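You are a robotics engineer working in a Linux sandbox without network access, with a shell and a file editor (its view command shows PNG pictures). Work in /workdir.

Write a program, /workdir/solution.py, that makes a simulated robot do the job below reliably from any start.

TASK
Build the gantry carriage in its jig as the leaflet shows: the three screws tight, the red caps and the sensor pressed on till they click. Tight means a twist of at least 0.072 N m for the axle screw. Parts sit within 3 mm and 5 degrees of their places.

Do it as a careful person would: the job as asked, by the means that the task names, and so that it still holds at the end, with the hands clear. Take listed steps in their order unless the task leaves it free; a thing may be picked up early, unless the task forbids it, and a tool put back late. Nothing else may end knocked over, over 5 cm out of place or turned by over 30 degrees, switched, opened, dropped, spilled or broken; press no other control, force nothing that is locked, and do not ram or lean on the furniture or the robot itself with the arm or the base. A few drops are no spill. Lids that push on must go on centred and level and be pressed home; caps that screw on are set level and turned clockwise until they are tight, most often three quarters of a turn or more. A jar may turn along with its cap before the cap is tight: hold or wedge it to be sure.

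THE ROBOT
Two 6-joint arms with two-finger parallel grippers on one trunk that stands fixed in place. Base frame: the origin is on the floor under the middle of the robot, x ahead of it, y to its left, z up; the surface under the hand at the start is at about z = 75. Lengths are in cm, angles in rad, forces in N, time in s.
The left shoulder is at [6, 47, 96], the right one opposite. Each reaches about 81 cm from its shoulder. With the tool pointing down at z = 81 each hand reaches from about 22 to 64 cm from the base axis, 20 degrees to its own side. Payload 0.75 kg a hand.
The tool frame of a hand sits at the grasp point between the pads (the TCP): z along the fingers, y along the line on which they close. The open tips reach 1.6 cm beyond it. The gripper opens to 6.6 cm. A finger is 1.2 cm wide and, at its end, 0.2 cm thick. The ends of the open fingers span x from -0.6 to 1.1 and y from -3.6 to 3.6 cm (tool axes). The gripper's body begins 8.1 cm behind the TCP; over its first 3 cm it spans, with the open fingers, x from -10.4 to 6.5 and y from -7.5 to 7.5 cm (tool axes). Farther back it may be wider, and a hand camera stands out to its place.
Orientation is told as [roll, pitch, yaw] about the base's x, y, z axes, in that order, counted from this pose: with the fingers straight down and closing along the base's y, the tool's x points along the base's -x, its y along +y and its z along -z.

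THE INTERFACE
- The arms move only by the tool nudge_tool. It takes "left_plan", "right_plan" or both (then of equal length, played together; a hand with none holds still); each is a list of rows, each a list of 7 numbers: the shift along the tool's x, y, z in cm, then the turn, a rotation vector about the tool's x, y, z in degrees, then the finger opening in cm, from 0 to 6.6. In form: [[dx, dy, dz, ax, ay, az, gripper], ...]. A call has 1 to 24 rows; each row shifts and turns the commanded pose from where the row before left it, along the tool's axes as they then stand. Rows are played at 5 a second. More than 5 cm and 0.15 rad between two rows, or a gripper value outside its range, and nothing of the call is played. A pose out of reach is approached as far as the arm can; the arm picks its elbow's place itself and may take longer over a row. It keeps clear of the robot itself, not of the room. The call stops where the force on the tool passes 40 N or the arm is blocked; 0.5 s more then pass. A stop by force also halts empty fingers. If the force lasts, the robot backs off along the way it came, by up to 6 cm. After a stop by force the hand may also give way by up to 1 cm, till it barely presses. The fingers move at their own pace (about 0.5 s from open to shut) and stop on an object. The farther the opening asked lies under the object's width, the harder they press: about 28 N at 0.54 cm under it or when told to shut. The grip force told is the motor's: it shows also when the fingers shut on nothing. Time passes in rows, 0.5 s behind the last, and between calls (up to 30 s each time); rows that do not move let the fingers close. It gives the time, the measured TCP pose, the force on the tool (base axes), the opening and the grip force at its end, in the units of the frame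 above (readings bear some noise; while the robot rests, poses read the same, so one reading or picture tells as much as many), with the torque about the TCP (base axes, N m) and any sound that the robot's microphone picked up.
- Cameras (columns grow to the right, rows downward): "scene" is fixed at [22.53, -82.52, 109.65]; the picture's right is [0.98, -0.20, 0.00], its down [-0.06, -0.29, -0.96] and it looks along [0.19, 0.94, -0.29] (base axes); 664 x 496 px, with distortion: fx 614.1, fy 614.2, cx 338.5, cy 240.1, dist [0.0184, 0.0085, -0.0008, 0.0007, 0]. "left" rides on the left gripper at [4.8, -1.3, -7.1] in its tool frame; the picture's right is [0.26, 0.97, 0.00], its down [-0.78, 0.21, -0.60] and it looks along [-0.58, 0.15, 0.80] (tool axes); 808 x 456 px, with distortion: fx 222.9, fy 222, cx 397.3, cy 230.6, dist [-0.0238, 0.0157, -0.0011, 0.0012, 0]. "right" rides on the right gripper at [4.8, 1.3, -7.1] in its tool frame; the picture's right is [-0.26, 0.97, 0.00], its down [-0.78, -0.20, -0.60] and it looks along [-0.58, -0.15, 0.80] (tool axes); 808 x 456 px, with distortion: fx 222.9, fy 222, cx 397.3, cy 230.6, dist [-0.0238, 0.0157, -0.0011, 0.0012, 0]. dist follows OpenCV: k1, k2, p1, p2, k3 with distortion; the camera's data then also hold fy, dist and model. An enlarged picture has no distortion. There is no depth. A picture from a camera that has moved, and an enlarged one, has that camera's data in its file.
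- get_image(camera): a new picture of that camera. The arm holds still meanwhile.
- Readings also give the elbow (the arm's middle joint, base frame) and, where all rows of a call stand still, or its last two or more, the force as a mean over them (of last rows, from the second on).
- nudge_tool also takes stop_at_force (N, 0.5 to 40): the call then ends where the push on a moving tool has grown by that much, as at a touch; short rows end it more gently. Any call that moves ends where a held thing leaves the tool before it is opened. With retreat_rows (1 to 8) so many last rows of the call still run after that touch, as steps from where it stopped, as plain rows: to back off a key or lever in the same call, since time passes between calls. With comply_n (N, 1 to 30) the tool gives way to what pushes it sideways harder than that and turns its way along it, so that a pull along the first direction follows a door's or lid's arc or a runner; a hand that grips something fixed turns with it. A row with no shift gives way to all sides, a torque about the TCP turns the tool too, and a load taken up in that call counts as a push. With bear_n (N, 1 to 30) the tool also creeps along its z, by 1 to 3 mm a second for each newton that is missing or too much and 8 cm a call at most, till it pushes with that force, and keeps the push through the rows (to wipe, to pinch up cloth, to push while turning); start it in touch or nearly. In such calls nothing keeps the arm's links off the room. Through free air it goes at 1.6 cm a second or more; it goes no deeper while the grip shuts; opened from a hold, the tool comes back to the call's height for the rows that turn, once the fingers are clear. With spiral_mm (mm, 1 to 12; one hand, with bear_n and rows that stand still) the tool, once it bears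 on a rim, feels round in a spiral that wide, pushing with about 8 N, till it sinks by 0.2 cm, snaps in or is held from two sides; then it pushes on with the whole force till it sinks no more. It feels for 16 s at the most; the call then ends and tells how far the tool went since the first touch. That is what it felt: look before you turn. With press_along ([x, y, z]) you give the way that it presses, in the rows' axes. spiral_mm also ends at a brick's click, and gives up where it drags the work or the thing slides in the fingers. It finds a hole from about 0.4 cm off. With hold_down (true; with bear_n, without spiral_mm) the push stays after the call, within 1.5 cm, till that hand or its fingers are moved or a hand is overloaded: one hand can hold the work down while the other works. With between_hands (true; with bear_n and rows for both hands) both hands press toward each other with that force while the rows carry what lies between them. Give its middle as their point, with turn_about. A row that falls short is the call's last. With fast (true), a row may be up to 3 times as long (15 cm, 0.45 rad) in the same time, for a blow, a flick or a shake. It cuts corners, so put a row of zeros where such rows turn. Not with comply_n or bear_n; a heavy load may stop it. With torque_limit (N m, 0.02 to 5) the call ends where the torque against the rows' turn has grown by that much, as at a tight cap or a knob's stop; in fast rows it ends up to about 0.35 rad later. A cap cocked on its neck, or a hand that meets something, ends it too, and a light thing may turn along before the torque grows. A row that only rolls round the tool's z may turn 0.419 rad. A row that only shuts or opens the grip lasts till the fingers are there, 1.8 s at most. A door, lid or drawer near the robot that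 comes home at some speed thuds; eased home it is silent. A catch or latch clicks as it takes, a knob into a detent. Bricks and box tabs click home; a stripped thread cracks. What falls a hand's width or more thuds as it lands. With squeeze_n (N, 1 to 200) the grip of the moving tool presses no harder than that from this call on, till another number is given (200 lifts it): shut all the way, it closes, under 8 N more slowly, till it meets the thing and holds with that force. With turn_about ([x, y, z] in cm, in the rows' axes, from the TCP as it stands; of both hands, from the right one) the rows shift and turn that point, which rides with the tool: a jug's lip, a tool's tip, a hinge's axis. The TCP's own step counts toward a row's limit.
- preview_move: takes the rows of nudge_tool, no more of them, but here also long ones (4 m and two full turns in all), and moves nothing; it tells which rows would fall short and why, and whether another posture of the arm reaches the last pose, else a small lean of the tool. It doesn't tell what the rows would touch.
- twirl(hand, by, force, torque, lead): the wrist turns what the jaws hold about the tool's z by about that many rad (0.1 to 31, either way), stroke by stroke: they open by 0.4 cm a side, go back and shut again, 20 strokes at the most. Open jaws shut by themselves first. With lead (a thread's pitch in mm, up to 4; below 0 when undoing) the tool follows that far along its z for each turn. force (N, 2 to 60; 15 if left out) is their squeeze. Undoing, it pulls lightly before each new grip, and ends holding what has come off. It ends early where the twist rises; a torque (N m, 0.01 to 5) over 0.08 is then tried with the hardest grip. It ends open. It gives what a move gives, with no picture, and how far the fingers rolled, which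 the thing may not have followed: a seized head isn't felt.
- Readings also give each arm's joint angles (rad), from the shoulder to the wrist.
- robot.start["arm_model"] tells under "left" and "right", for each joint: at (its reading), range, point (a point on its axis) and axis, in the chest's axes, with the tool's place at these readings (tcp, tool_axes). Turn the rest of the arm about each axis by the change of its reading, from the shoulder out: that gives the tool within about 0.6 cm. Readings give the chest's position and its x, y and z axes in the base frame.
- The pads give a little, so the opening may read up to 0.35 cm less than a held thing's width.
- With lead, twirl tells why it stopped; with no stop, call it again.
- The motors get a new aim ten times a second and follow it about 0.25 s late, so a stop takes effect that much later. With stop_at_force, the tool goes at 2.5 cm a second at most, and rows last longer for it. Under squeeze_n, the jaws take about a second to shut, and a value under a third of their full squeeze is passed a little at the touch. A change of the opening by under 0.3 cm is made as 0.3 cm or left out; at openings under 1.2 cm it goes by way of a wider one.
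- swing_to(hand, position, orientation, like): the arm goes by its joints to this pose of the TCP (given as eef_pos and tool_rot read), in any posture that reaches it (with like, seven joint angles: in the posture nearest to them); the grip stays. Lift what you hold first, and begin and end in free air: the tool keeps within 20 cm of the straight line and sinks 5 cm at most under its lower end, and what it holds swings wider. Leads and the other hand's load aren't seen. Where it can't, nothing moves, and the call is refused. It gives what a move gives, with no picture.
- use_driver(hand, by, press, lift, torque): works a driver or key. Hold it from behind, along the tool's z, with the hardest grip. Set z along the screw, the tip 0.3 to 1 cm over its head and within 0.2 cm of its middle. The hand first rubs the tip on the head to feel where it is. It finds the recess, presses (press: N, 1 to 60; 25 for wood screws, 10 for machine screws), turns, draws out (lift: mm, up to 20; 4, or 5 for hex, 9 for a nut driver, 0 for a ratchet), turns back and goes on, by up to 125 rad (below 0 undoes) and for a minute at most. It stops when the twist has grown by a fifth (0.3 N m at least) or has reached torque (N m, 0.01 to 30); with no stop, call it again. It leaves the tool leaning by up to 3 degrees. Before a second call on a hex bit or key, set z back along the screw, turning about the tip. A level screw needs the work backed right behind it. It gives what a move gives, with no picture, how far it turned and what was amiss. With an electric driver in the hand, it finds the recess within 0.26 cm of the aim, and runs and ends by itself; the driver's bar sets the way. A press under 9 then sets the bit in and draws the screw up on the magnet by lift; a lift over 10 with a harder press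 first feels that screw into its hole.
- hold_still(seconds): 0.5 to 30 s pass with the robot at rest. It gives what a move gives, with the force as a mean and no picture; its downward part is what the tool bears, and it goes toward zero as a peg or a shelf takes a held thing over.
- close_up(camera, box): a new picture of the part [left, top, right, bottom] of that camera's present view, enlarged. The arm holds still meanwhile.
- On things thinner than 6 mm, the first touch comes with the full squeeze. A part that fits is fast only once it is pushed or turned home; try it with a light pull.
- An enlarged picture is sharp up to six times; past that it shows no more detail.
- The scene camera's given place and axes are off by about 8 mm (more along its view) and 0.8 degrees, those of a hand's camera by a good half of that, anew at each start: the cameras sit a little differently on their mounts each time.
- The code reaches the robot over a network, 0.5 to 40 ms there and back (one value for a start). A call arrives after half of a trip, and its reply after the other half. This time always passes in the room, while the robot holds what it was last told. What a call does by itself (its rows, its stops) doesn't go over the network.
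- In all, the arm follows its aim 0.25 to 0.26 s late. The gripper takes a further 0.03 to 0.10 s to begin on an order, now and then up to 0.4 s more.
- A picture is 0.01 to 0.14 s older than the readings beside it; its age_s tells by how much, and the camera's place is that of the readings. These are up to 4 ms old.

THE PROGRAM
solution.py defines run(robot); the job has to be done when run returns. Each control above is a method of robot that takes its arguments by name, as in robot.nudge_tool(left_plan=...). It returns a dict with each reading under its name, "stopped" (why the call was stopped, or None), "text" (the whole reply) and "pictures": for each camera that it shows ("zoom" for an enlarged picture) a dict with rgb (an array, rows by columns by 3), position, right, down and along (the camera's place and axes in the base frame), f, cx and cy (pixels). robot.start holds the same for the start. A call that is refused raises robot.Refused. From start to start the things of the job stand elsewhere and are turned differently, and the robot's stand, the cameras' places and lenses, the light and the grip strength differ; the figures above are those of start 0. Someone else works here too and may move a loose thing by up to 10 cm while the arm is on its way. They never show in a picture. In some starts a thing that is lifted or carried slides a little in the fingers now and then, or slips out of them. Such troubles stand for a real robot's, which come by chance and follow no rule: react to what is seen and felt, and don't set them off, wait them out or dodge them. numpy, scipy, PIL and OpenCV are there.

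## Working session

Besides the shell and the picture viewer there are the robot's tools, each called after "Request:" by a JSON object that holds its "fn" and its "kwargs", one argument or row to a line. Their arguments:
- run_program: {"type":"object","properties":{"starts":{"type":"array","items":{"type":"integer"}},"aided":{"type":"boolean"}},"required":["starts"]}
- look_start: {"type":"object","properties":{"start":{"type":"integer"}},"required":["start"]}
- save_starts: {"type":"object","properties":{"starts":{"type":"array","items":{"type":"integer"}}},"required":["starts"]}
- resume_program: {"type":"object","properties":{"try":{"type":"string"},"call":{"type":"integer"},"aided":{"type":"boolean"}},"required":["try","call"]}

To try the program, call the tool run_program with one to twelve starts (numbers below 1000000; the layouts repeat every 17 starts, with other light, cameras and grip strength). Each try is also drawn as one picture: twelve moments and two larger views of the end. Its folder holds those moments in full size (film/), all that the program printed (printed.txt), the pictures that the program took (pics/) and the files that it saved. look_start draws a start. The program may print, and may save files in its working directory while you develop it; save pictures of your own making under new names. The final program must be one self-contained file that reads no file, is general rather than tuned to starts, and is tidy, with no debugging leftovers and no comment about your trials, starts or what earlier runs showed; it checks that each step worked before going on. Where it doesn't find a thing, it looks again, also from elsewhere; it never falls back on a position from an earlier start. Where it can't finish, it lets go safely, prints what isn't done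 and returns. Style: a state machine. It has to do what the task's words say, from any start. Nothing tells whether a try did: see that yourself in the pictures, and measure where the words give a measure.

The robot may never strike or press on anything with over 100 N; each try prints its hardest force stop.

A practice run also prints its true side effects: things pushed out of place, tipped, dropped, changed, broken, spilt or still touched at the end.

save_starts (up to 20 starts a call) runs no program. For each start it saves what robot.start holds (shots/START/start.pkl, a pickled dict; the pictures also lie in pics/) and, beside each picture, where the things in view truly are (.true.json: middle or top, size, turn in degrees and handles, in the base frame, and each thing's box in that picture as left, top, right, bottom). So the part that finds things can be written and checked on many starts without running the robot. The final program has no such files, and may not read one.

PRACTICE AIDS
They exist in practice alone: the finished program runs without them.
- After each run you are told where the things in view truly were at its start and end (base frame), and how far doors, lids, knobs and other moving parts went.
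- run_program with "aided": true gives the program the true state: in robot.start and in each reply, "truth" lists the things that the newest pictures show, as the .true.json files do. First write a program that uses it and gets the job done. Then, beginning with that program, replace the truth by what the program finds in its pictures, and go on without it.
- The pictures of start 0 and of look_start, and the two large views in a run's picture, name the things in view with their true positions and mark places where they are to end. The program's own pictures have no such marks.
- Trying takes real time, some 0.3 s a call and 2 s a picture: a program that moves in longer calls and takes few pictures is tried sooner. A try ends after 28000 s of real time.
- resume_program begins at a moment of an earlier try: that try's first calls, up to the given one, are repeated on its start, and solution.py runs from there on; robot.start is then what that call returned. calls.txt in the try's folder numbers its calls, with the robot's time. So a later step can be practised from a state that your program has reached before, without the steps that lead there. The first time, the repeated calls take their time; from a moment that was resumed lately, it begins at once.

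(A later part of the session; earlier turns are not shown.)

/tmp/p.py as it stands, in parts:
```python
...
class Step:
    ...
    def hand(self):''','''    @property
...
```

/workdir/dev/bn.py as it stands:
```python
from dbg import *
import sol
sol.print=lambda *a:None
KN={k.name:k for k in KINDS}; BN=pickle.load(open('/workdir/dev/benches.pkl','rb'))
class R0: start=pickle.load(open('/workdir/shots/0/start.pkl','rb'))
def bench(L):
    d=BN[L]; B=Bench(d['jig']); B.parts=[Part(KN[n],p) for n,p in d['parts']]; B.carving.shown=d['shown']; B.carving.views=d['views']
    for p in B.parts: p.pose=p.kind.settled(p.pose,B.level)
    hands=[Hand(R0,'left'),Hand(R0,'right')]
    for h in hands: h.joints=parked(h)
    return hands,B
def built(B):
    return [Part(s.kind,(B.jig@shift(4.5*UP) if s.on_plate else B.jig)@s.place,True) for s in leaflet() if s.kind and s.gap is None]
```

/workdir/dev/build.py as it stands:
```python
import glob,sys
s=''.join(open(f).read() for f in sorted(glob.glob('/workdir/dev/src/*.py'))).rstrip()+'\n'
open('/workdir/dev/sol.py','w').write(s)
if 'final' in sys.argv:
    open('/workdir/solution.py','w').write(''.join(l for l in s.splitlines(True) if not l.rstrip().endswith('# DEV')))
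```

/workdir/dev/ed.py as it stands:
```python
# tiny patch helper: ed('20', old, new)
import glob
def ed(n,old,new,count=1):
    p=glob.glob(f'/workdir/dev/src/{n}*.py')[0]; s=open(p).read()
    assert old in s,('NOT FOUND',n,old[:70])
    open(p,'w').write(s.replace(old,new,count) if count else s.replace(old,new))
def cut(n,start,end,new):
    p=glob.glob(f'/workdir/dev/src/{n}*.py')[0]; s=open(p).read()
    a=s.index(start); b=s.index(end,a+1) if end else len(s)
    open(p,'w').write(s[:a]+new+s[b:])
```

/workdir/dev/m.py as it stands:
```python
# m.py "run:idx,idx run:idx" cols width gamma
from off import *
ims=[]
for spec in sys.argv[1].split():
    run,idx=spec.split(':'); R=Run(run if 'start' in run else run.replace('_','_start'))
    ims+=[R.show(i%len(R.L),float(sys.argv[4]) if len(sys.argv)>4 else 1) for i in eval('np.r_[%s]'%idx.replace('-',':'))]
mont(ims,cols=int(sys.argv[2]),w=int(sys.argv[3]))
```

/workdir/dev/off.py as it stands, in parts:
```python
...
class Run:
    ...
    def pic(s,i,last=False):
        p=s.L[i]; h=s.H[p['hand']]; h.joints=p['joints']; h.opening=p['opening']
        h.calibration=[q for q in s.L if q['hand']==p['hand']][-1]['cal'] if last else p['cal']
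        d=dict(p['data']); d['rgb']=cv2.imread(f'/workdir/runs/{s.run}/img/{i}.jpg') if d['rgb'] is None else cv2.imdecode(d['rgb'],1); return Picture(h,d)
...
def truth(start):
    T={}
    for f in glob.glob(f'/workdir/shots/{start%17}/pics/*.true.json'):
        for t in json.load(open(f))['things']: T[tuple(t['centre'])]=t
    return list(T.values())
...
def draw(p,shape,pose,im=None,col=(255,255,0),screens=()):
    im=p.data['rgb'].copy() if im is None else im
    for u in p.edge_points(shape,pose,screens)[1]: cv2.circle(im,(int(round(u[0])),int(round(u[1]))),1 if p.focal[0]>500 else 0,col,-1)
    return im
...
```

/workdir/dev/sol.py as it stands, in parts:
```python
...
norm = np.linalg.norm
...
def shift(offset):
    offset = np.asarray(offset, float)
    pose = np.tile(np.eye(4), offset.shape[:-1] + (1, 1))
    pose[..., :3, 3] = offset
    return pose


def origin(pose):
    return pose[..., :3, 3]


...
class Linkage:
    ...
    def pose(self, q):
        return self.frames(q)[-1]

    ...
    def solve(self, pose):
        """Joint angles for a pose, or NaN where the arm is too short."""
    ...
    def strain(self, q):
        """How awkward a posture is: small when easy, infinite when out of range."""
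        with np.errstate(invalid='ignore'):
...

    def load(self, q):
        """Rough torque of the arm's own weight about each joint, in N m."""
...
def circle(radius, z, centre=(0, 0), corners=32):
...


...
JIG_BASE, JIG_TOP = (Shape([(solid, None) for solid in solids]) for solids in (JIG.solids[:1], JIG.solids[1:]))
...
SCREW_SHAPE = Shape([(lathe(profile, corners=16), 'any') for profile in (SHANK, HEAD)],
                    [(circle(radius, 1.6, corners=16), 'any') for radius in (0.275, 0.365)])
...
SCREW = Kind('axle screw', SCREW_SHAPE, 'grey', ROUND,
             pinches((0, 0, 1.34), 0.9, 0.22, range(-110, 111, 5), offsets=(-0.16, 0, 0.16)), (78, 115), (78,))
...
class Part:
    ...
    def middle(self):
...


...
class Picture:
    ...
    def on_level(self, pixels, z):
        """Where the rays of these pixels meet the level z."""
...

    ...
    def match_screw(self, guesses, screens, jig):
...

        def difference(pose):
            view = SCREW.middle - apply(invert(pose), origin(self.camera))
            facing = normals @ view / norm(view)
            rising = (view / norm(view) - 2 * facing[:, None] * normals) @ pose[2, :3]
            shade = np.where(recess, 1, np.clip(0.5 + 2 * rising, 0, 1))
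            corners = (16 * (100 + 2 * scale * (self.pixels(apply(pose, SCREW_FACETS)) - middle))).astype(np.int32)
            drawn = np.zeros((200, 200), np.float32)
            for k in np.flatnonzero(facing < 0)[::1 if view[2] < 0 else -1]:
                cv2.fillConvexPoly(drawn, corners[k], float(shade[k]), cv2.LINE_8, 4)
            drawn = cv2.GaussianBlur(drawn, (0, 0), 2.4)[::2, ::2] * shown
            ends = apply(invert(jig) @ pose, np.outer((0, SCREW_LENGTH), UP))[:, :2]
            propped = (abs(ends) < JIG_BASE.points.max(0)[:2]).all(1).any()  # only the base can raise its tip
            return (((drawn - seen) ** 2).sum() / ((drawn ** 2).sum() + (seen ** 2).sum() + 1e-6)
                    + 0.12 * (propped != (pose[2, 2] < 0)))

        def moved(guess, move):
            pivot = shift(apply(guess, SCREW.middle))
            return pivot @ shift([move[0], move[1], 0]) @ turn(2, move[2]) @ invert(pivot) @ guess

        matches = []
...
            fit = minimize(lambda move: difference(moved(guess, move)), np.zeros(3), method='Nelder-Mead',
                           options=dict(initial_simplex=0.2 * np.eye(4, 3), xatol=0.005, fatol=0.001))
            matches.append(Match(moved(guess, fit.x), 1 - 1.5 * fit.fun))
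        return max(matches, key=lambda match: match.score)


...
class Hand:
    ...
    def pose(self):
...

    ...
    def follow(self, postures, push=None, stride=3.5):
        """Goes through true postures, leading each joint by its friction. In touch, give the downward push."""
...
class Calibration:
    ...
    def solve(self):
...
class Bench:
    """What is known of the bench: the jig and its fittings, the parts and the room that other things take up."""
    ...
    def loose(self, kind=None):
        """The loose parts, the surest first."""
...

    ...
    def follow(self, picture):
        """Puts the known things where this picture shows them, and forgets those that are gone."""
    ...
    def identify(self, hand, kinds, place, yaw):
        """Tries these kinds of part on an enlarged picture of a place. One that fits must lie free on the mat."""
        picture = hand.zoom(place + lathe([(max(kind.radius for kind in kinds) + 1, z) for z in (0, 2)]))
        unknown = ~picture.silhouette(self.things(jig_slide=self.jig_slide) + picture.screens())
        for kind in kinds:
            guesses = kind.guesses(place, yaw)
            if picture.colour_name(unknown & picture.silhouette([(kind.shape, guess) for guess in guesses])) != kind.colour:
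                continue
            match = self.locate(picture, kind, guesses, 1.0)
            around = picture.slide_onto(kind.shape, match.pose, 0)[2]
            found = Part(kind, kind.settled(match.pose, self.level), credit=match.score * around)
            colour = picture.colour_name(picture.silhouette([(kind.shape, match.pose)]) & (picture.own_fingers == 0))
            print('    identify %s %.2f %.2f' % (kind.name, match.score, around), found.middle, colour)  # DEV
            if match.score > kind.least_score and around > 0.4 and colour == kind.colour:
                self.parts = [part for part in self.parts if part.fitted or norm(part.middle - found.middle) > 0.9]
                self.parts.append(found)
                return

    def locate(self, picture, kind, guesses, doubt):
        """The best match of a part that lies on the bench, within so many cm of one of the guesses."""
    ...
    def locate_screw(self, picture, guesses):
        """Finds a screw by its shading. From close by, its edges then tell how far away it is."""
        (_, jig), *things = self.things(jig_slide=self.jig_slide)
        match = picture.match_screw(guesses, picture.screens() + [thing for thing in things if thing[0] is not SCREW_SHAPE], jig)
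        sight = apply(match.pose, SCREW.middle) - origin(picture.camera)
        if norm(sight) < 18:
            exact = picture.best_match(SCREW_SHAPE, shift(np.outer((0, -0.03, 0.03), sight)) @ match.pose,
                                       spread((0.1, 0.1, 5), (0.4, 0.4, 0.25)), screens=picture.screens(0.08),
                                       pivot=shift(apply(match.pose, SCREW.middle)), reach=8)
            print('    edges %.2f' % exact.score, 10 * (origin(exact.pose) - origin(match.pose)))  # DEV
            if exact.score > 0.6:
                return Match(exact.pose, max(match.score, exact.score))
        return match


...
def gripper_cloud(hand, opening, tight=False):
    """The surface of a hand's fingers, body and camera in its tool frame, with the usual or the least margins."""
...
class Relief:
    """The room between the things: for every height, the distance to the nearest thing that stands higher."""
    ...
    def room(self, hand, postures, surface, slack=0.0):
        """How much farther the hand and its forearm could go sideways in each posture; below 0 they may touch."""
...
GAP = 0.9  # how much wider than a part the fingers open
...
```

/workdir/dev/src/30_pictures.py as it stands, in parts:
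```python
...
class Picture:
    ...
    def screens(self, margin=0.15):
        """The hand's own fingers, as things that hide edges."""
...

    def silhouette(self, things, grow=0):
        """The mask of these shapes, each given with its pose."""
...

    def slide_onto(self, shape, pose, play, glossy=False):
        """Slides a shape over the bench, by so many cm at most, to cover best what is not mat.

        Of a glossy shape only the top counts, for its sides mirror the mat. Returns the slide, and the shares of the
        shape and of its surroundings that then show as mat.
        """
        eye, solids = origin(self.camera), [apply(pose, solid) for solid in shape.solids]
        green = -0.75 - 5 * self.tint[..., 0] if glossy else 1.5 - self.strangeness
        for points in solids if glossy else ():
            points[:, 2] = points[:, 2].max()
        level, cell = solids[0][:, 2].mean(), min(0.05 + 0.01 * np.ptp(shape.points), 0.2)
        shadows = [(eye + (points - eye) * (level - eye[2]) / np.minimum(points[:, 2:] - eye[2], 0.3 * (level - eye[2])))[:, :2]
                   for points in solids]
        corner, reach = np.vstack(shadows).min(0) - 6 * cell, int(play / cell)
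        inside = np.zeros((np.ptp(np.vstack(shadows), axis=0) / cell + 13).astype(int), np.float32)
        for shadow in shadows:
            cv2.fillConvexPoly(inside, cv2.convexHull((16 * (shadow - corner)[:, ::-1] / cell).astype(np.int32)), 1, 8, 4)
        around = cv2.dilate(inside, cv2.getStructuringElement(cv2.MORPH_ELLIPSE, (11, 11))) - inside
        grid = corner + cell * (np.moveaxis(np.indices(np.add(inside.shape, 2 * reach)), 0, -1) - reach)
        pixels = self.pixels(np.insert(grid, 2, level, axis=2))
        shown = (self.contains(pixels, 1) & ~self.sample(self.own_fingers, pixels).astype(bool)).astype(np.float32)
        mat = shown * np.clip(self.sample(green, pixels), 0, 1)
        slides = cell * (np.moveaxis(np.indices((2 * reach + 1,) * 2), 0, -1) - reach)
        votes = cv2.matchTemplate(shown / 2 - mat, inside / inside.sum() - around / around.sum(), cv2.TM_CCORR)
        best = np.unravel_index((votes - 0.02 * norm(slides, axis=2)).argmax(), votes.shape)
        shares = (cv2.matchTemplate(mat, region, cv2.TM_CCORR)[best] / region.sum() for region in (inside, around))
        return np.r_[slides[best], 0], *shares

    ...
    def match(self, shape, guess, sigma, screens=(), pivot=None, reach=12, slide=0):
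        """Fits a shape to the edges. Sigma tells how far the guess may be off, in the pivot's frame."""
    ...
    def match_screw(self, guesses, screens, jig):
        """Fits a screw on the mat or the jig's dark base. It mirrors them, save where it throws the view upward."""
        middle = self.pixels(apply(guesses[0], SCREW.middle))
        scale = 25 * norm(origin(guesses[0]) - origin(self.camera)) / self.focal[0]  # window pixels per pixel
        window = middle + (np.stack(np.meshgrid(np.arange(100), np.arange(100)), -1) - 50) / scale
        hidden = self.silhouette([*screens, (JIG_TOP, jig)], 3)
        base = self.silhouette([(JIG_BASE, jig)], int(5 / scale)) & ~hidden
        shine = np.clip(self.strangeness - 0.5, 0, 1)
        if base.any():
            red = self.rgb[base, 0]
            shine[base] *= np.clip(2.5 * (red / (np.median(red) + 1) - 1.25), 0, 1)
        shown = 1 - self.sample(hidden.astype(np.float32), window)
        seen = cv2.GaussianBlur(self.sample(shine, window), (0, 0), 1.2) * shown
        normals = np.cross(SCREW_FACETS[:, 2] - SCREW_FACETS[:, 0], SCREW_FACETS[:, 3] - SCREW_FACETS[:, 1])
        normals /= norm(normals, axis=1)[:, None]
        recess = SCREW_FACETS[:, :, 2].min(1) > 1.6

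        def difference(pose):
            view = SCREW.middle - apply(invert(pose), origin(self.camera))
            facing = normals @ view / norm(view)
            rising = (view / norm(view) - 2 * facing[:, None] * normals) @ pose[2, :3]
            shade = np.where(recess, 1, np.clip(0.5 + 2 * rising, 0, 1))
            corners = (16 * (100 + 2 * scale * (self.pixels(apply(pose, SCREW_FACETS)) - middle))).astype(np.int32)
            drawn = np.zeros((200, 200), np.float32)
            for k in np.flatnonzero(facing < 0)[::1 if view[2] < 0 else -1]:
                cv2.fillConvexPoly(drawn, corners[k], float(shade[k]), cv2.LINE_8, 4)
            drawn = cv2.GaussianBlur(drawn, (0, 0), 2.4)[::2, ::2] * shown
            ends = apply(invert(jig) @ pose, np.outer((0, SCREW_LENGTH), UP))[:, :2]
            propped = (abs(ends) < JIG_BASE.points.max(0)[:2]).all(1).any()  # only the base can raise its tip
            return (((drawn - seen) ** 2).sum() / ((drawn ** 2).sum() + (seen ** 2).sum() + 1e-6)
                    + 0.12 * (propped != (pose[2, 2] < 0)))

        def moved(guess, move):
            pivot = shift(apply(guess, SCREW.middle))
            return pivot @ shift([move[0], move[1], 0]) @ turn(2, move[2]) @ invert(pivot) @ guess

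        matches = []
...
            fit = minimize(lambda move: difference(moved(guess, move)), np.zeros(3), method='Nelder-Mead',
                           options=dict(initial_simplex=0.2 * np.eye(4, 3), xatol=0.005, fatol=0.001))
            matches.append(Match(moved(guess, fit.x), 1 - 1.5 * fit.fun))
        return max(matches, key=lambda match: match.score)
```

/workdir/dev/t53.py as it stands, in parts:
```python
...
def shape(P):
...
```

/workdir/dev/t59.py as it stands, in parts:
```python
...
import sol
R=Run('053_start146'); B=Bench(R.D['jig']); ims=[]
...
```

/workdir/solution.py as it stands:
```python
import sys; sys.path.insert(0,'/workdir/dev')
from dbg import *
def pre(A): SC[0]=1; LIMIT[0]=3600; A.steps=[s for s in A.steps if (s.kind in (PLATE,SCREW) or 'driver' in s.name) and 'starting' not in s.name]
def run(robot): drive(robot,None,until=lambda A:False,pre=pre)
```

View /workdir/v/a.png

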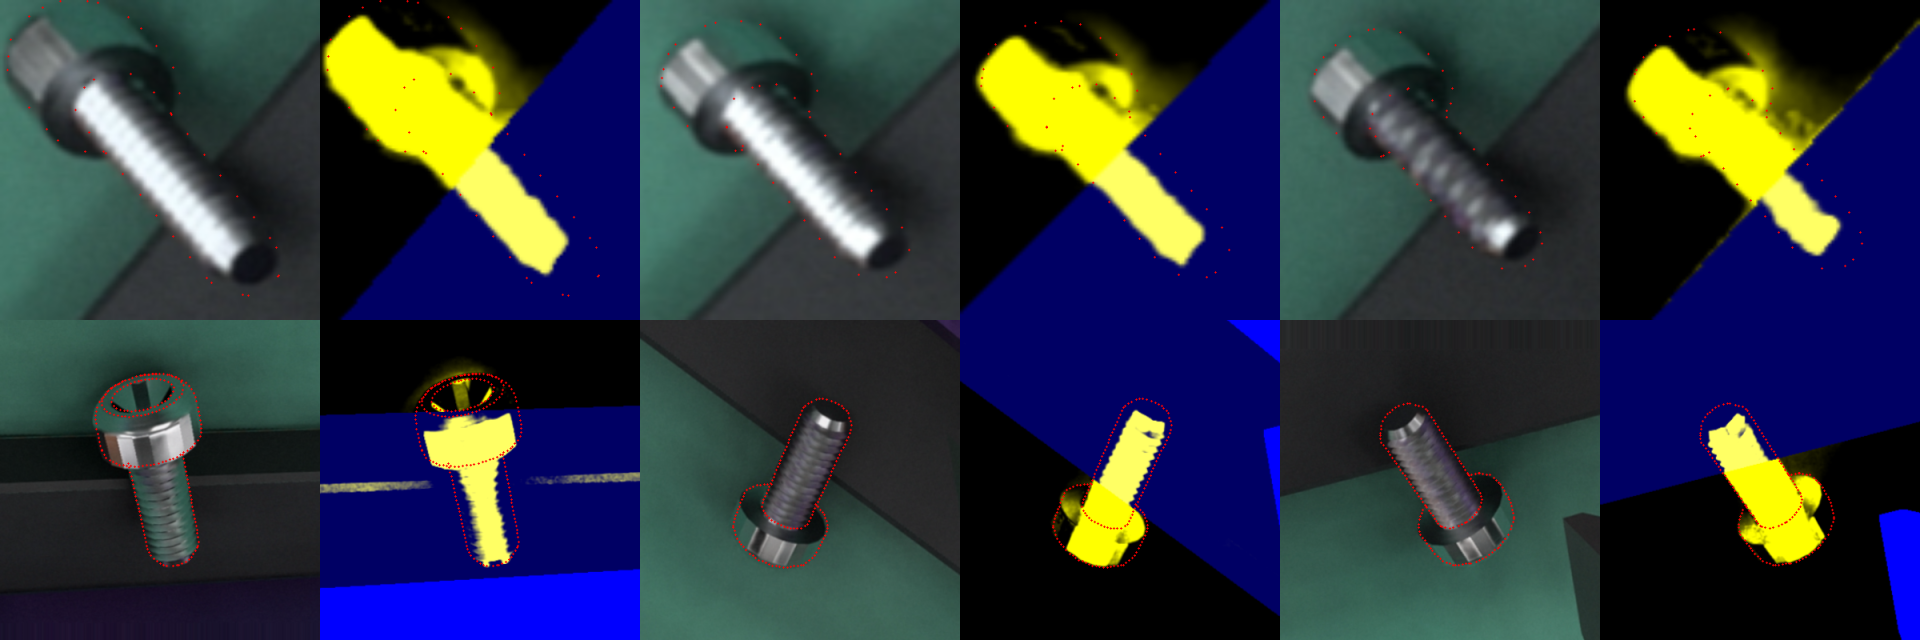

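```bash
cd /workdir/dev; python3 - <<'E'
from ed import *
ed('30',"""        base = self.silhouette([(JIG_BASE, jig)], int(5 / scale)) & ~hidden
        shine = np.clip(self.strangeness - 0.5, 0, 1)
        if base.any():
            red = self.rgb[base, 0]
            shine[base] *= np.clip(2.5 * (red / (np.median(red) + 1) - 1.25), 0, 1)
""","""        base = self.silhouette([(JIG_BASE, jig)]) & ~hidden
        shine = np.clip(self.strangeness - 0.5, 0, 1)
        if base.any():
            near = ndimage.distance_transform_edt(~base) < 15 / scale
            shine[near] *= np.clip(2.5 * (self.rgb[near, 0] / (np.median(self.rgb[base, 0]) + 1) - 1.25), 0, 1)
""")
ed('30',"""        matches = []
        for guess in sorted(guesses, key=difference)[:4]:
""","""        matches = []
        guesses = [min((moved(guess, [*along * guess[:2, 2], 0]) for along in (0, -0.5, 0.5)), key=difference) for guess in guesses]
        for guess in sorted(guesses, key=difference)[:4]:
""")
ed('30',"def slide_onto(self, shape, pose, play, glossy=False):","def slide_onto(self, shape, pose, play, glossy=False, ground=False):")
ed('30',"""        Of a glossy shape only the top counts, for its sides mirror the mat. Returns the slide, and the shares of the
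        shape and of its surroundings that then show as mat.
""","""        Of a glossy shape only the top counts, for its sides mirror the mat. The mask of further ground counts as mat.
        Returns the slide, and the shares of the shape and of its surroundings that then show as mat.
""")
ed('30',"if glossy else 1.5 - self.strangeness","if glossy else np.maximum(1.5 - self.strangeness, ground)")
ed('60',"""            around = picture.slide_onto(kind.shape, match.pose, 0)[2]
""","""            around = picture.slide_onto(kind.shape, match.pose, 0, ground=kind is SCREW and base)[2]
""")
ed('60',"""+ picture.screens())
        for kind in kinds:""","""+ picture.screens())
        base = picture.silhouette([(JIG_BASE, self.jig_slide @ self.jig)])
        for kind in kinds:""")
ed('60',"around > 0.4 and colour == kind.colour","around > (0.6 if kind is SCREW else 0.4) and colour == kind.colour")
E
python3 build.py; time python3 t59.py | grep -v edges
```

```text
[24, 60, 62, 64, 66, 73, 102, 104, 106, 108, 113, 139, 141, 195, 253, 255, 257, 260, 262, 264, 266, 271, 276, 280, 283, 288, 311, 318, 343, 345, 351, 377, 384, 411, 413, 416, 418]
24 0.70 [ 32.   -10.26  75.52] [-0.93  0.31  0.21] 41 [ 0.  -0.4  0. ]
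60 0.99 [31.96 -9.96 75.83] [-0.87 -0.26 -0.42] 12 [0. 0. 0.]
62 0.99 [31.98 -9.94 75.83] [-0.87 -0.26 -0.42] 12 [0. 0. 0.]
64 0.98 [ 32.02 -10.01  75.83] [-0.86 -0.28 -0.42] 12 [0.2 0.  0. ]
66 0.99 [ 32.02 -10.03  75.83] [-0.86 -0.27 -0.42] 12 [ 0.2 -0.2  0. ]
73 0.70 [ 31.95 -10.32  75.52] [-0.91  0.35  0.21] 43 [ 0.  -0.4  0. ]
102 0.96 [31.96 -9.62 74.93] [-0.87 -0.25 -0.42] 12 [0. 0. 0.]
104 0.96 [31.95 -9.62 74.92] [-0.87 -0.25 -0.42] 12 [0. 0. 0.]
106 0.98 [32.02 -9.98 75.83] [-0.86 -0.28 -0.42] 12 [0.2 0.  0. ]
108 0.98 [32.03 -9.99 75.83] [-0.86 -0.28 -0.42] 12 [0.2 0.  0. ]
113 0.98 [32.01 -9.86 75.83] [-0.86 -0.27 -0.42] 42 [0. 0. 0.]
139 0.98 [32.   -9.98 75.83] [-0.86 -0.28 -0.42] 12 [0.2 0.  0. ]
141 0.98 [32.01 -9.98 75.83] [-0.86 -0.28 -0.42] 12 [0.2 0.  0. ]
195 0.70 [ 31.9  -10.    75.96] [-0.87 -0.25 -0.42] 16 [0.2 0.  0. ]
253 0.88 [31.97 -9.95 75.83] [-0.87 -0.27 -0.42] 12 [0. 0. 0.]
255 0.46 [ 31.8  -10.49  75.52] [-0.39  0.9   0.21] 11 [0. 0. 0.]
257 0.46 [31.61 -9.62 75.52] [-0.01 -0.98  0.21] 11 [0. 0. 0.]
260 0.81 [31.79 -9.99 75.83] [ 0.84  0.35 -0.42] 12 [0.2 0.  0. ]
262 0.82 [ 31.77 -10.01  75.83] [ 0.85  0.32 -0.42] 12 [0. 0. 0.]
264 0.98 [32.01 -9.99 75.83] [-0.86 -0.29 -0.42] 12 [ 0.2 -0.2  0. ]
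266 0.98 [ 32.01 -10.    75.83] [-0.86 -0.28 -0.42] 12 [ 0.2 -0.2  0. ]
271 0.91 [31.88 -9.85 75.83] [-0.85 -0.32 -0.42] 16 [0. 0. 0.]
276 0.91 [32.   -9.96 75.83] [-0.87 -0.26 -0.42] 12 [0. 0. 0.]
280 0.98 [ 31.98 -10.    75.83] [-0.86 -0.28 -0.42] 13 [0.2 0.  0. ]
283 0.99 [ 31.97 -10.02  75.83] [-0.86 -0.28 -0.42] 13 [0.2 0.  0. ]
288 0.96 [32.   -9.89 75.83] [-0.86 -0.28 -0.42] 46 [0. 0. 0.]
311 0.98 [32.03 -9.97 75.83] [-0.86 -0.27 -0.42] 12 [0.2 0.  0. ]
318 0.76 [31.99 -9.99 75.83] [-0.88 -0.21 -0.42] 41 [ 0.  -0.2  0. ]
343 0.98 [32.02 -9.99 75.83] [-0.86 -0.28 -0.42] 12 [0. 0. 0.]
345 0.98 [32.02 -9.99 75.83] [-0.86 -0.28 -0.42] 12 [0. 0. 0.]
351 0.94 [31.96 -9.79 75.83] [-0.87 -0.26 -0.42] 42 [0. 0. 0.]
377 0.97 [ 31.95 -10.04  75.83] [-0.86 -0.29 -0.42] 12 [0.2 0.2 0. ]
384 0.64 [ 31.96 -10.34  75.52] [-0.9   0.39  0.21] 44 [ 0.  -0.2  0. ]
411 0.95 [31.98 -9.96 75.83] [-0.86 -0.29 -0.42] 12 [0. 0. 0.]
413 0.87 [31.91 -9.67 74.96] [-0.87 -0.25 -0.42] 12 [0. 0. 0.]
416 0.98 [32.02 -9.96 75.83] [-0.86 -0.28 -0.42] 12 [0.2 0.  0. ]
418 0.98 [32.01 -9.96 75.83] [-0.86 -0.27 -0.42] 12 [0.2 0.  0. ]
real	0m14.361s
user	0m16.856s
sys	0m0.194s
```

```bash
cd /workdir/dev; python3 - <<'E'
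from ed import *
ed('30',"""            propped = (abs(ends) < JIG_BASE.points.max(0)[:2]).all(1).any()  # only the base can raise its tip
            return (((drawn - seen) ** 2).sum() / ((drawn ** 2).sum() + (seen ** 2).sum() + 1e-6)
                    + 0.12 * (propped != (pose[2, 2] < 0)))
""","""            tip_on_base, head_on_base = (abs(ends) < JIG_BASE.points.max(0)[:2]).all(1)
            unlikely = head_on_base or tip_on_base != (pose[2, 2] < 0)  # only the base can raise its tip
            return ((drawn - seen) ** 2).sum() / ((drawn ** 2).sum() + (seen ** 2).sum() + 1e-6) + 0.12 * unlikely
""")
ed('60',"            if exact.score > 0.6:","            if exact.score > 0.6 and abs(origin(exact.pose - match.pose)[2]) < 0.45:")
E
python3 build.py; python3 t59.py | grep -v edges | grep -v '75.[89]. *\] \[-0.8'
cat > t62.py <<'E'
# regression: re-identify every screw picture of the recent batches
from off import *
import re,os,sol
sol.print=lambda *a:None
for d in sorted(glob.glob('/workdir/runs/053_*')+glob.glob('/workdir/runs/060_*')):
    run=os.path.basename(d); R=Run(run); B=Bench(R.D['jig']); no=int(run.split('start')[1])
    T=np.array([t['centre'] for t in truth(no) if 'screw' in t['name']]).reshape(-1,3); out=[]
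    for l in open(d+'/log.txt'):
        if m:=re.match(r'\s+pic #(\d+)',l): pic=int(m[1])
        if l.startswith('parts'): break
        if m:=re.match(r'\s+identify axle screw (\S+) (\S+) \[(.*)\] (\w+)',l):
            s,a,p=float(m[1]),float(m[2]),np.array(m[3].split(),float)
            ok=norm((T-p)[:,:2],axis=1).min()<1.2
            z=R.pic(pic); w=R.pic(max(k for k in range(pic) if R.L[k]['data']['f']<300)); B.parts=[]; B.follow(w)
            f=[f for f in R.L[pic]['fits'] if f[0]=='round spacer']
            x=B.locate(z,SCREW,SCREW.guesses(np.r_[p[:2]+[.2,-.2],B.level],.2),1.)
            ar=z.slide_onto(SCREW_SHAPE,x.pose,0,ground=z.silhouette([(JIG_BASE,B.jig_slide@B.jig)]))[2]
            if ok or x.score>.62 and ar>.6: out.append('%s%.2f>%.2f/%.2f%s'%('' if ok else '?',s,x.score,ar,'^'*int(x.pose[2,2]<0)))
    print(run,*out)
E
python3 t62.py
```

```text
[24, 60, 62, 64, 66, 73, 102, 104, 106, 108, 113, 139, 141, 195, 253, 255, 257, 260, 262, 264, 266, 271, 276, 280, 283, 288, 311, 318, 343, 345, 351, 377, 384, 411, 413, 416, 418]
24 0.70 [ 32.   -10.26  75.52] [-0.93  0.31  0.21] 41 [ 0.  -0.4  0. ]
73 0.70 [ 31.95 -10.32  75.52] [-0.91  0.35  0.21] 43 [ 0.  -0.4  0. ]
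255 0.46 [ 31.8  -10.49  75.52] [-0.39  0.9   0.21] 11 [0. 0. 0.]
257 0.51 [32.25 -9.9  75.52] [0.9  0.37 0.21] 11 [0. 0. 0.]
384 0.64 [ 31.96 -10.34  75.52] [-0.9   0.39  0.21] 44 [ 0.  -0.2  0. ]
053_start137 0.97>0.97/0.98 0.96>0.96/0.99 0.94>0.94/1.00
053_start138 0.90>0.90/1.00 0.93>0.93/0.99 0.94>0.94/0.99
053_start139 0.90>0.90/0.98 0.78>0.97/0.99 0.89>0.89/0.95
053_start140 0.88>0.88/0.99 0.87>0.41/0.58 0.85>0.95/1.00
053_start142 0.96>0.96/0.99 0.96>0.95/0.99 0.78>0.97/0.85
053_start143 0.93>0.93/0.98 0.77>0.96/0.98 0.85>0.97/0.99
053_start144 0.91>0.91/1.00 0.92>0.92/0.99 0.89>0.60/0.96
053_start145 0.67>0.85/0.98 0.91>0.91/1.00 0.95>0.95/0.99
053_start146 0.71>0.51/0.91 0.95>0.95/1.00 0.97>0.97/1.00
053_start149 0.85>0.85/0.97 0.92>0.92/1.00 0.79>0.91/0.99
053_start150 0.80>0.96/1.00 0.97>0.97/0.99 0.97>0.97/1.00
053_start152 0.76>0.96/0.99 0.95>0.95/0.99 0.91>0.91/0.96
060_start154 0.77>0.97/0.99 0.97>0.97/1.00 0.95>0.95/1.00
060_start156 0.90>0.90/0.99 0.96>0.96/0.98 0.75>0.91/0.96
060_start158 0.94>0.95/0.98 0.92>0.92/0.99 0.95>0.94/0.99
060_start160 0.97>0.97/0.98 0.92>0.92/1.00 0.98>0.98/1.00
060_start162 0.96>0.96/0.99 0.90>0.90/0.99 0.63>0.61/0.98
060_start167 0.95>0.95/0.99 0.97>0.97/0.76 0.97>0.97/1.00
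```

```bash
cd /workdir/dev; python3 - <<'E'
from ed import *
cut('30',"        def difference(pose):","            view = SCREW.middle","        def draw(pose):\n")
ed('30',"""            drawn = cv2.GaussianBlur(drawn, (0, 0), 2.4)[::2, ::2] * shown
""","""            return cv2.GaussianBlur(drawn, (0, 0), 2.4)[::2, ::2]

        def slid(guess):
            drawn = draw(guess)[22:78, 22:78].copy()
            votes = 2 * cv2.matchTemplate(seen, drawn, cv2.TM_CCORR) - cv2.matchTemplate(shown, drawn ** 2, cv2.TM_CCORR)
            before, after = self.on_level([middle, middle + (np.array(cv2.minMaxLoc(votes)[3]) - 22) / scale], origin(guess)[2])
            return min(guess, shift(after - before) @ guess, key=difference)

        def difference(pose):
            drawn = draw(pose) * shown
""")
cut('30',"        guesses = [min((moved(guess","            fit = minimize","        for guess in sorted(map(slid, guesses), key=difference)[:3]:\n")
E
python3 build.py; python3 t59.py | grep -v edges | grep -v '75.[89]. *\] \[-0.8'; python3 t62.py; sed -n '/def match_screw/,/^# ---/p' sol.py
```

```text
[24, 60, 62, 64, 66, 73, 102, 104, 106, 108, 113, 139, 141, 195, 253, 255, 257, 260, 262, 264, 266, 271, 276, 280, 283, 288, 311, 318, 343, 345, 351, 377, 384, 411, 413, 416, 418]
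24 0.70 [ 32.   -10.26  75.52] [-0.93  0.29  0.21] 41 [ 0.  -0.4  0. ]
384 0.64 [ 31.97 -10.33  75.52] [-0.9   0.38  0.21] 44 [ 0.  -0.2  0. ]
053_start137 0.97>0.97/0.98 0.96>0.96/0.99 0.94>0.94/1.00
053_start138 0.90>0.90/1.00 0.93>0.93/0.99 0.94>0.94/0.99
053_start139 0.90>0.90/0.98 0.78>0.97/0.99 0.89>0.89/0.95
053_start140 0.88>0.88/0.99 0.87>0.41/0.59 0.85>0.95/1.00
053_start142 0.96>0.96/0.99 0.96>0.95/0.99 0.78>0.97/0.85
053_start143 0.93>0.93/0.98 0.77>0.96/0.98 0.85>0.97/0.99
053_start144 0.91>0.91/1.00 0.92>0.92/0.99 0.89>0.89/1.00
053_start145 0.67>0.85/0.98 0.91>0.91/1.00 0.95>0.95/0.99
053_start146 0.71>0.69/0.97^ 0.95>0.95/1.00 0.97>0.97/1.00
053_start149 0.85>0.85/0.97 0.92>0.92/0.99 0.79>0.91/0.99
053_start150 0.80>0.96/1.00 0.97>0.97/0.99 0.97>0.97/1.00
053_start152 0.76>0.96/0.99 0.95>0.94/0.99 0.91>0.91/0.96
060_start154 0.77>0.97/0.99 0.97>0.97/1.00 0.95>0.95/1.00
060_start156 0.90>0.90/0.99 0.96>0.96/0.98 0.75>0.91/0.96
060_start158 0.94>0.95/0.98 0.92>0.92/0.99 0.95>0.95/1.00
060_start160 0.97>0.97/0.98 0.92>0.92/1.00 0.98>0.98/1.00
060_start162 0.96>0.96/0.99 0.90>0.90/0.99 0.63>0.61/0.98
060_start167 0.95>0.95/0.99 0.97>0.97/0.77 0.97>0.97/1.00
    def match_screw(self, guesses, screens, jig):
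        """Fits a screw on the mat or the jig's dark base. It mirrors them, save where it throws the view upward."""
        middle = self.pixels(apply(guesses[0], SCREW.middle))
        scale = 25 * norm(origin(guesses[0]) - origin(self.camera)) / self.focal[0]  # window pixels per pixel
        window = middle + (np.stack(np.meshgrid(np.arange(100), np.arange(100)), -1) - 50) / scale
        hidden = self.silhouette([*screens, (JIG_TOP, jig)], 3)
        base = self.silhouette([(JIG_BASE, jig)]) & ~hidden
        shine = np.clip(self.strangeness - 0.5, 0, 1)
        if base.any():
            near = ndimage.distance_transform_edt(~base) < 15 / scale
            shine[near] *= np.clip(2.5 * (self.rgb[near, 0] / (np.median(self.rgb[base, 0]) + 1) - 1.25), 0, 1)
        shown = 1 - self.sample(hidden.astype(np.float32), window)
        seen = cv2.GaussianBlur(self.sample(shine, window), (0, 0), 1.2) * shown
        normals = np.cross(SCREW_FACETS[:, 2] - SCREW_FACETS[:, 0], SCREW_FACETS[:, 3] - SCREW_FACETS[:, 1])
        normals /= norm(normals, axis=1)[:, None]
        recess = SCREW_FACETS[:, :, 2].min(1) > 1.6

        def draw(pose):
            view = SCREW.middle - apply(invert(pose), origin(self.camera))
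            facing = normals @ view / norm(view)
            rising = (view / norm(view) - 2 * facing[:, None] * normals) @ pose[2, :3]
            shade = np.where(recess, 1, np.clip(0.5 + 2 * rising, 0, 1))
            corners = (16 * (100 + 2 * scale * (self.pixels(apply(pose, SCREW_FACETS)) - middle))).astype(np.int32)
            drawn = np.zeros((200, 200), np.float32)
            for k in np.flatnonzero(facing < 0)[::1 if view[2] < 0 else -1]:
                cv2.fillConvexPoly(drawn, corners[k], float(shade[k]), cv2.LINE_8, 4)
            return cv2.GaussianBlur(drawn, (0, 0), 2.4)[::2, ::2]

        def slid(guess):
            drawn = draw(guess)[22:78, 22:78].copy()
            votes = 2 * cv2.matchTemplate(seen, drawn, cv2.TM_CCORR) - cv2.matchTemplate(shown, drawn ** 2, cv2.TM_CCORR)
            before, after = self.on_level([middle, middle + (np.array(cv2.minMaxLoc(votes)[3]) - 22) / scale], origin(guess)[2])
            return min(guess, shift(after - before) @ guess, key=difference)

        def difference(pose):
            drawn = draw(pose) * shown
            ends = apply(invert(jig) @ pose, np.outer((0, SCREW_LENGTH), UP))[:, :2]
            tip_on_base, head_on_base = (abs(ends) < JIG_BASE.points.max(0)[:2]).all(1)
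            unlikely = head_on_base or tip_on_base != (pose[2, 2] < 0)  # only the base can raise its tip
            return ((drawn - seen) ** 2).sum() / ((drawn ** 2).sum() + (seen ** 2).sum() + 1e-6) + 0.12 * unlikely

        def moved(guess, move):
            pivot = shift(apply(guess, SCREW.middle))
            return pivot @ shift([move[0], move[1], 0]) @ turn(2, move[2]) @ invert(pivot) @ guess

        matches = []
        for guess in sorted(map(slid, guesses), key=difference)[:3]:
            fit = minimize(lambda move: difference(moved(guess, move)), np.zeros(3), method='Nelder-Mead',
                           options=dict(initial_simplex=0.2 * np.eye(4, 3), xatol=0.005, fatol=0.001))
            matches.append(Match(moved(guess, fit.x), 1 - 1.5 * fit.fun))
        return max(matches, key=lambda match: match.score)


# ------------------------------------------------------------------------------------------ hands
```

```bash
cd /workdir; grep -B3 -E 'identify axle screw 0.63 0.98' runs/060_start162/log.txt; grep -B3 'identify axle screw 0.87 0.82' runs/053_start140/log.txt; grep -n -E 'move |RECOVER|SEARCH|no move|^[a-z].*: |felt|gripped|dragged|located' runs/053_start152/log.txt | cut -c1-170 | grep -v -E 'FIT' | head -60;
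```

```text
    identify belt idler 0.77 0.99 [ 34.08 -46.65  75.75] blue
      pic #40
    identify round spacer 0.16 0.51 [ 40.42 -24.65  75.55] grey
    identify axle screw 0.63 0.98 [ 39.86 -24.96  75.44] grey
      pic #32
      pic #33
    identify round spacer 0.10 0.67 [44.9  -5.7  75.58] grey
    identify axle screw 0.87 0.82 [44.86 -4.69 75.47] grey
90:    move right axle screw DRAG rough 37.0 [62.36 -3.57 75.24] [58.82 -0.03 75.24] tilts [51, 51]
96:    located 0.84 [-0.24  0.69 -1.19]
103:    located 0.92 [-0.08 -0.64  0.15]
109:    felt 0.05 [ 0.25 -2.44 -0.5 ]
110:    dragged [-7.26  9.55  0.2 ] [-3.1 -7.6  3.4]
120:    move left axle screw RELAY rough 14.2 [61.03 -1.93 75.24] [49.24 28.46 75.24] tilts [46, 46]
126:    located 0.97 [-0.48 -1.25  1.03]
134:    located 0.78 [-0.08  0.24 -0.85]
141:    felt 0.07 [ 1.15 -0.35 -0.75]
145:    gripped 0.0 [ 1.81 -0.36  3.84]
146:laying the parts ready: the axle screw was not gripped
147:RECOVER call 192 t 215.6 w 226 
151:    move left axle screw RELAY rough 16.7 [60.97 -2.03 75.24] [39.64 18.19 75.24] tilts [46, 46]
157:    located -0.50 [1.29 0.47 0.  ]
162:SEARCH call 202 t 224.3 w 240 
207:    move right axle screw RELAY rough 27.5 [62.01 -3.86 75.24] [ 47.47 -30.09  75.24] tilts [38, 38]
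213:    located 0.87 [ 0.23 -0.06 -1.59]
223:    located 0.82 [-0.35 -0.04  0.42]
232:    felt 0.07 [ 5.32 -3.02 -0.71]
238:    gripped 0.0 [ 0.52 -1.56 -0.56]
239:laying the parts ready: the axle screw was not gripped
240:RECOVER call 315 t 343.3 w 356 
244:    move right axle screw RELAY rough 28.0 [62.   -3.87 75.24] [ 38.26 -32.69  75.24] tilts [43, 43]
250:    located -0.20 [  7.07 -20.23   0.  ]
255:    move left axle screw RELAY rough 6.1 [47.82 16.22 75.24] [42.09 25.38 75.24] tilts [6, 6]
262:    located 0.45 [3.08 4.92 0.  ]
267:SEARCH call 333 t 371.0 w 389 
317:    move right axle screw RELAY rough 35.4 [62.08 -4.36 75.24] [ 38.14 -32.66  75.24] tilts [38, 38]
323:    located 0.85 [-0.11  0.44 -0.99]
333:    located 0.79 [ 0.59  0.43 -0.15]
340:    felt 1.09 [  4.6  -10.38 -10.91]
346:    gripped 0.0 [ 0.74 -0.16  3.55]
347:laying the parts ready: the axle screw was not gripped
348:RECOVER call 447 t 488.0 w 506 
352:    move right axle screw DRAG rough 50.1 [62.13 -4.27 75.24] [63.98 -5.04 75.24] tilts [48, 48]
358:    located 0.92 [-0.66 -0.33 -1.29]
367:    located 0.93 [-0.03 -0.03  0.28]
374:    felt -0.09 [0.75 1.28 0.91]
375:    dragged [ 3.03 -4.38  0.58] [-12.   -9.7   4.7]
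387:    move right axle screw DRAG rough 52.2 [62.47 -5.09 75.24] [63.4  -5.47 75.24] tilts [54, 54]
393:    located 0.92 [-1.24 -0.32 -1.15]
399:    located 0.92 [-0.43  0.65  0.11]
406:    felt -0.07 [0.07 0.27 0.72]
407:    dragged [ 3.08 -5.21  0.54] [-11.3  -8.5   6.5]
419:    move right axle screw DRAG rough 52.0 [62.38 -5.11 75.24] [63.3  -5.49 75.24] tilts [51, 51]
425:    located 0.95 [-0.32  0.3  -1.19]
430:    located 0.90 [-0.18 -0.31  0.2 ]
436:    felt -0.08 [ 1.44 -1.26  0.78]
437:    dragged [ 4.46 -5.06  0.59] [-10.9  -9.6   5.2]
449:    move right axle screw DRAG rough 52.3 [63.9  -4.93 76.06] [64.6  -5.64 76.06] tilts [51, 51]
455:    located -0.19 [1.87 2.49 0.  ]
460:    move left axle screw RELAY rough 6.2 [48.91 17.92 75.24] [38.77 36.12 75.24] tilts [6, 6]
468:    located 0.32 [1.71 0.1  0.  ]
482:    located 0.96 [1.75 2.17 2.5 ]
487:    gripped 1.48 [ 1.3  -0.05  1.44]
516:    located 0.93 [1.32 1.43 2.2 ]
521:    gripped 1.48 [ 0.84 -0.11  0.66]
549:    located 0.94 [-0.32  0.64  0.94]
554:    gripped 1.63 [ 0.23 -0.61  0.93]
584:    located 0.00 [0. 0. 0.]
```

```bash
cd /workdir; sed -n '90,160p' runs/053_start152/log.txt | grep -E 'pic|located|DRAG|PICK|APPROACH' | tr '\n' ' '; cd dev; python3 m.py "053_152:50-62" 4 490 0.8 2>&1 | tail -1; cat why.py
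```

```text
    move right axle screw DRAG rough 37.0 [62.36 -3.57 75.24] [58.82 -0.03 75.24] tilts [51, 51] APPROACH call 143 t 150.0 w 170        pic #59       pic #60     located 0.84 [-0.24  0.69 -1.19]       pic #61     located 0.92 [-0.08 -0.64  0.15] DRAG call 153 t 165.5 w 183        pic #62       pic #63       pic #64       pic #65 APPROACH call 173 t 195.8 w 210        pic #66       pic #67     located 0.97 [-0.48 -1.25  1.03]       pic #68     located 0.78 [-0.08  0.24 -0.85] PICK call 184 t 209.1 w 222        pic #69 APPROACH call 197 t 219.8 w 234        pic #70       pic #71     located -0.50 [1.29 0.47 0.  ]       pic #72 from sol import *
from builtins import print
def why(hands,relief,kind,pose,rise=3,n=4):
    out=[]
    for hand in hands:
        tools=pose@kind.symmetries[:,None]@np.array([g.pose for g in kind.grasps])
        for s,g in zip(*np.nonzero((abs(tools[...,2,1])<0.52)&(tools[...,2,2]<-0.57))):
            T=tools[s,g]; q=hand.arm.solve(T); st=max(hand.arm.strain(q),hand.arm.strain(hand.arm.solve(shift(rise*UP)@T)))
            if not np.isfinite(st): continue
            c=gripper_cloud(hand,kind.grasps[g].width+GAP,kind.grasps[g].rough); P=apply(T,c[:,:3]); P2=P-c[:,4:]*UP
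            r=relief.distance(P2)-c[:,3]; k=r.argmin()
            out.append((r[k]+0.001*(P2[k,2]-75),hand.name,g,"w%.1f roll %.0f yaw %.0f"%(kind.grasps[g].width,np.degrees(T[2,1]),np.degrees(heading(T[:3,2]))),round(float(st),1),round(np.degrees(angle_between(T[:3,2],-UP))),c[k,:3],P[k]))
    out.sort(key=lambda o:-o[0]); print(kind.name,origin(pose),len(out),'reachable')
    for o in out[:n]: print('   %.2f'%o[0],*o[1:])
```

```bash
cd /workdir/dev; python3 m.py "053_152:59,60,61,66,68,69" 3 660 0.8
```

```text
(no output)
```

View /workdir/v/a.png

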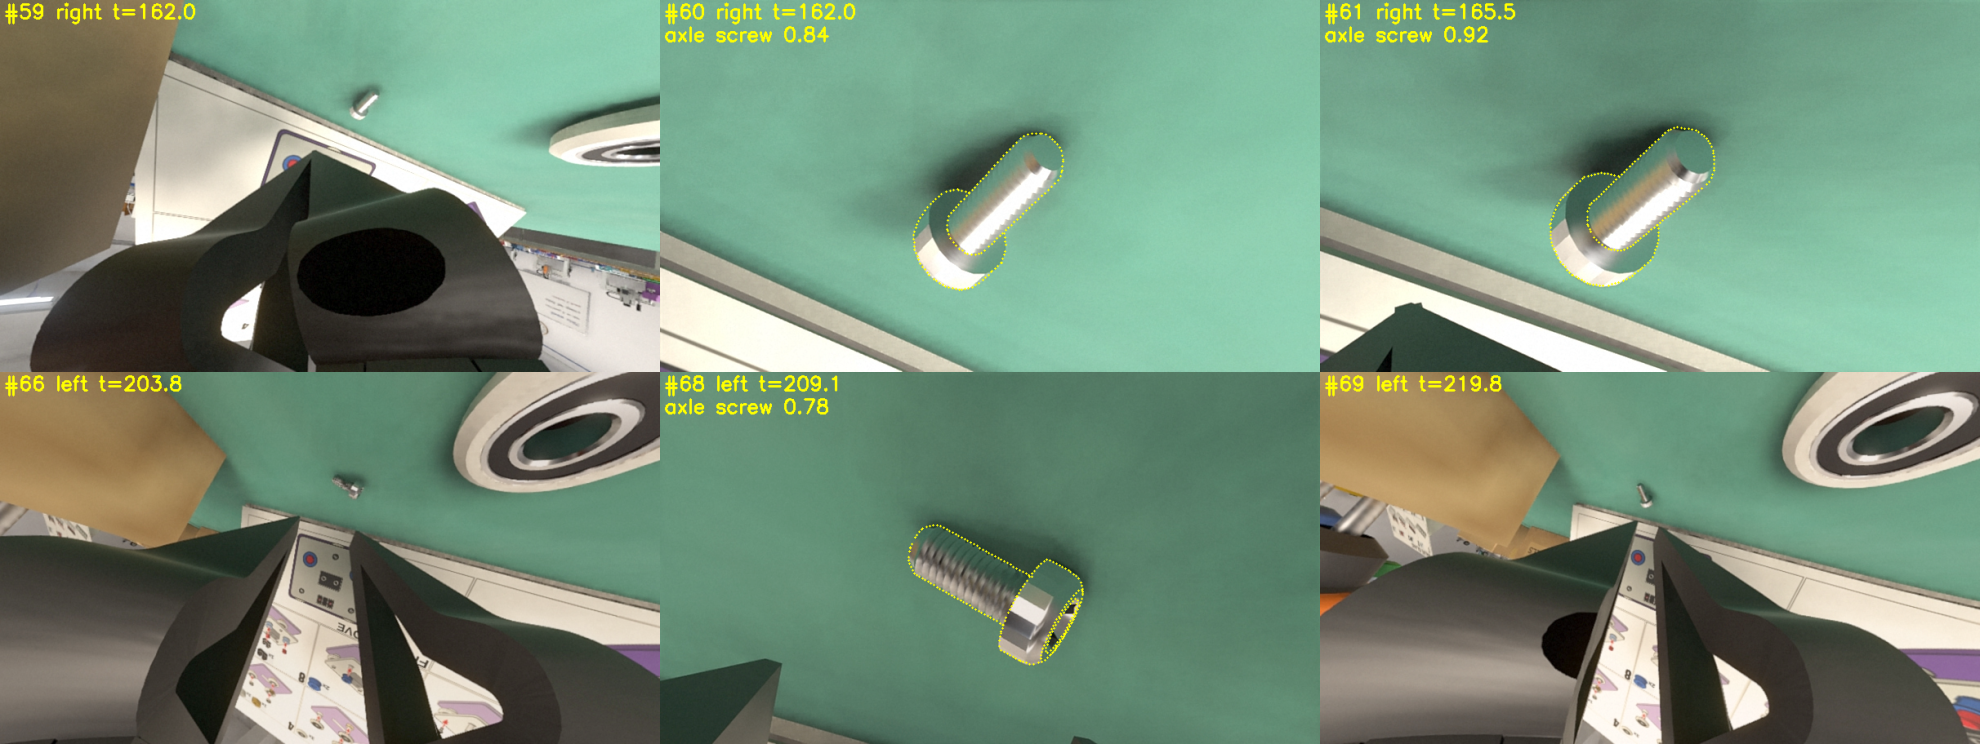

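View /workdir/shots/16/pics/000_scene.png

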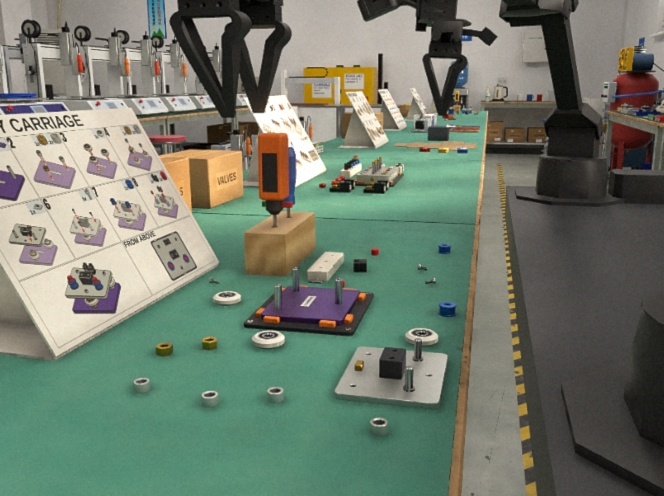

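```bash
cd /workdir/dev; cat > t63.py <<'E'
from bn import *
from builtins import print
A=load('053_start152',143); B=A.bench; hands=A.hands
print(origin(B.jig)); print([(p.kind.name,p.middle.round(1).tolist()) for p in B.parts if p.middle[0]>50])
print({k:[j['range'] for j in v['joints']] if 'joints' in v else v for k,v in R0.start['arm_model'].items() if k=='left'})
s=min(B.loose(SCREW),key=lambda p:norm(p.middle[:2]-[62,-3.7])); print(s.middle,s.pose[:3,2])
for name,f in (('clear',plan_clearing),('drag',plan_dragging)):
  for hs in ([hands[0]],[hands[1]]):
    m=f(hs,Relief(B,s),s)
    if np.isfinite(m.cost):
        T=m.source@m.grasp.pose; print(name,m.hand.name,'%.1f'%m.cost,m.grasp.width,origin(m.target-m.source),'z',T[:3,2],'y',T[:3,1],'x',T[:3,0],np.degrees(m.hand.arm.solve(T)),m.hand.arm.strain(m.hand.arm.solve(T)),Relief(B,s).room(m.hand,m.hand.arm.solve(T)[None],gripper_cloud(m.hand,m.grasp.width+GAP,True)))
    else: print(name,hs[0].name,'none')
rel=Relief(B,s); H=np.zeros(rel.distances.shape[1:])
for k,h in enumerate(rel.heights): H[rel.distances[k]>-1e9]+=0; H[rel.distances[k]<=0]=h
im=cv2.applyColorMap(np.clip(np.sqrt(H)*52,0,255).astype('u1'),cv2.COLORMAP_TURBO)[::-1,::-1]
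c=((s.middle[:2]-rel.CORNER)/rel.CELL).astype(int); im=np.ascontiguousarray(im); cv2.circle(im,(im.shape[1]-1-int(c[1]),im.shape[0]-1-int(c[0])),2,(255,255,255),-1)
cv2.imwrite('/workdir/v/a.png',cv2.resize(im[:260,100:400],None,fx=4,fy=4,interpolation=0))
E
python3 t63.py
```

```text
[44.7   5.93 75.02]
[('hexagon spacer', [53.5, 21.2, 75.5]), ('round spacer', [55.6, 32.8, 75.5]), ('hexagon spacer', [57.8, 23.9, 75.5]), ('guide wheel', [57.8, 4.8, 75.6]), ('axle screw', [63.1, -3.5, 75.4])]
{'left': {'at': [0.90111, 0.27157, 0.00017, 1.3446, 0.00035, 1.54706, 0.89692], 'range': [[-3.05433, 3.05433], [-1.81514, 1.22173], [0.0, 0.0], [0.03491, 3.10669], [-3.05433, 3.05433], [-1.8326, 2.19911], [-3.05433, 3.05433]], 'point': [[6.0, 47.0, -4.8], [6.0, 47.0, 0.0], [6.0, 47.0, 0.0], [14.56, 36.19, 27.3], [26.96, 20.53, 26.4], [33.16, 12.7, 25.95], [33.02, 12.87, 15.47]], 'axis': [[0.0, 0.0, -1.0], [0.784, 0.6208, 0.0], [0.0, 0.0, 0.0], [0.784, 0.6208, 0.0], [-0.6201, 0.7832, 0.0453], [0.784, 0.6208, -0.0003], [0.0136, -0.0167, 0.9998]], 'slides': [False, False, False, False, False, False, False], 'tcp': [32.9, 13.03, 5.98], 'tool_axes': [[-0.9999, 0.0032, 0.0129], [0.0034, 0.9999, 0.0167], [-0.0128, 0.0167, -0.9998]]}}
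[63.14 -3.52 75.41] [0.98 0.06 0.21]
clear left none
clear right none
drag left none
drag right 40.9 -0.9 [-4.24  4.24  0.  ] z [ 0.76  0.16 -0.63] y [-0.5   0.76 -0.41] x [-0.41 -0.63 -0.66] [ 42.95  67.85  46.53 -53.29  29.9   37.97] 2.6669041112561476 [-0.43]
```

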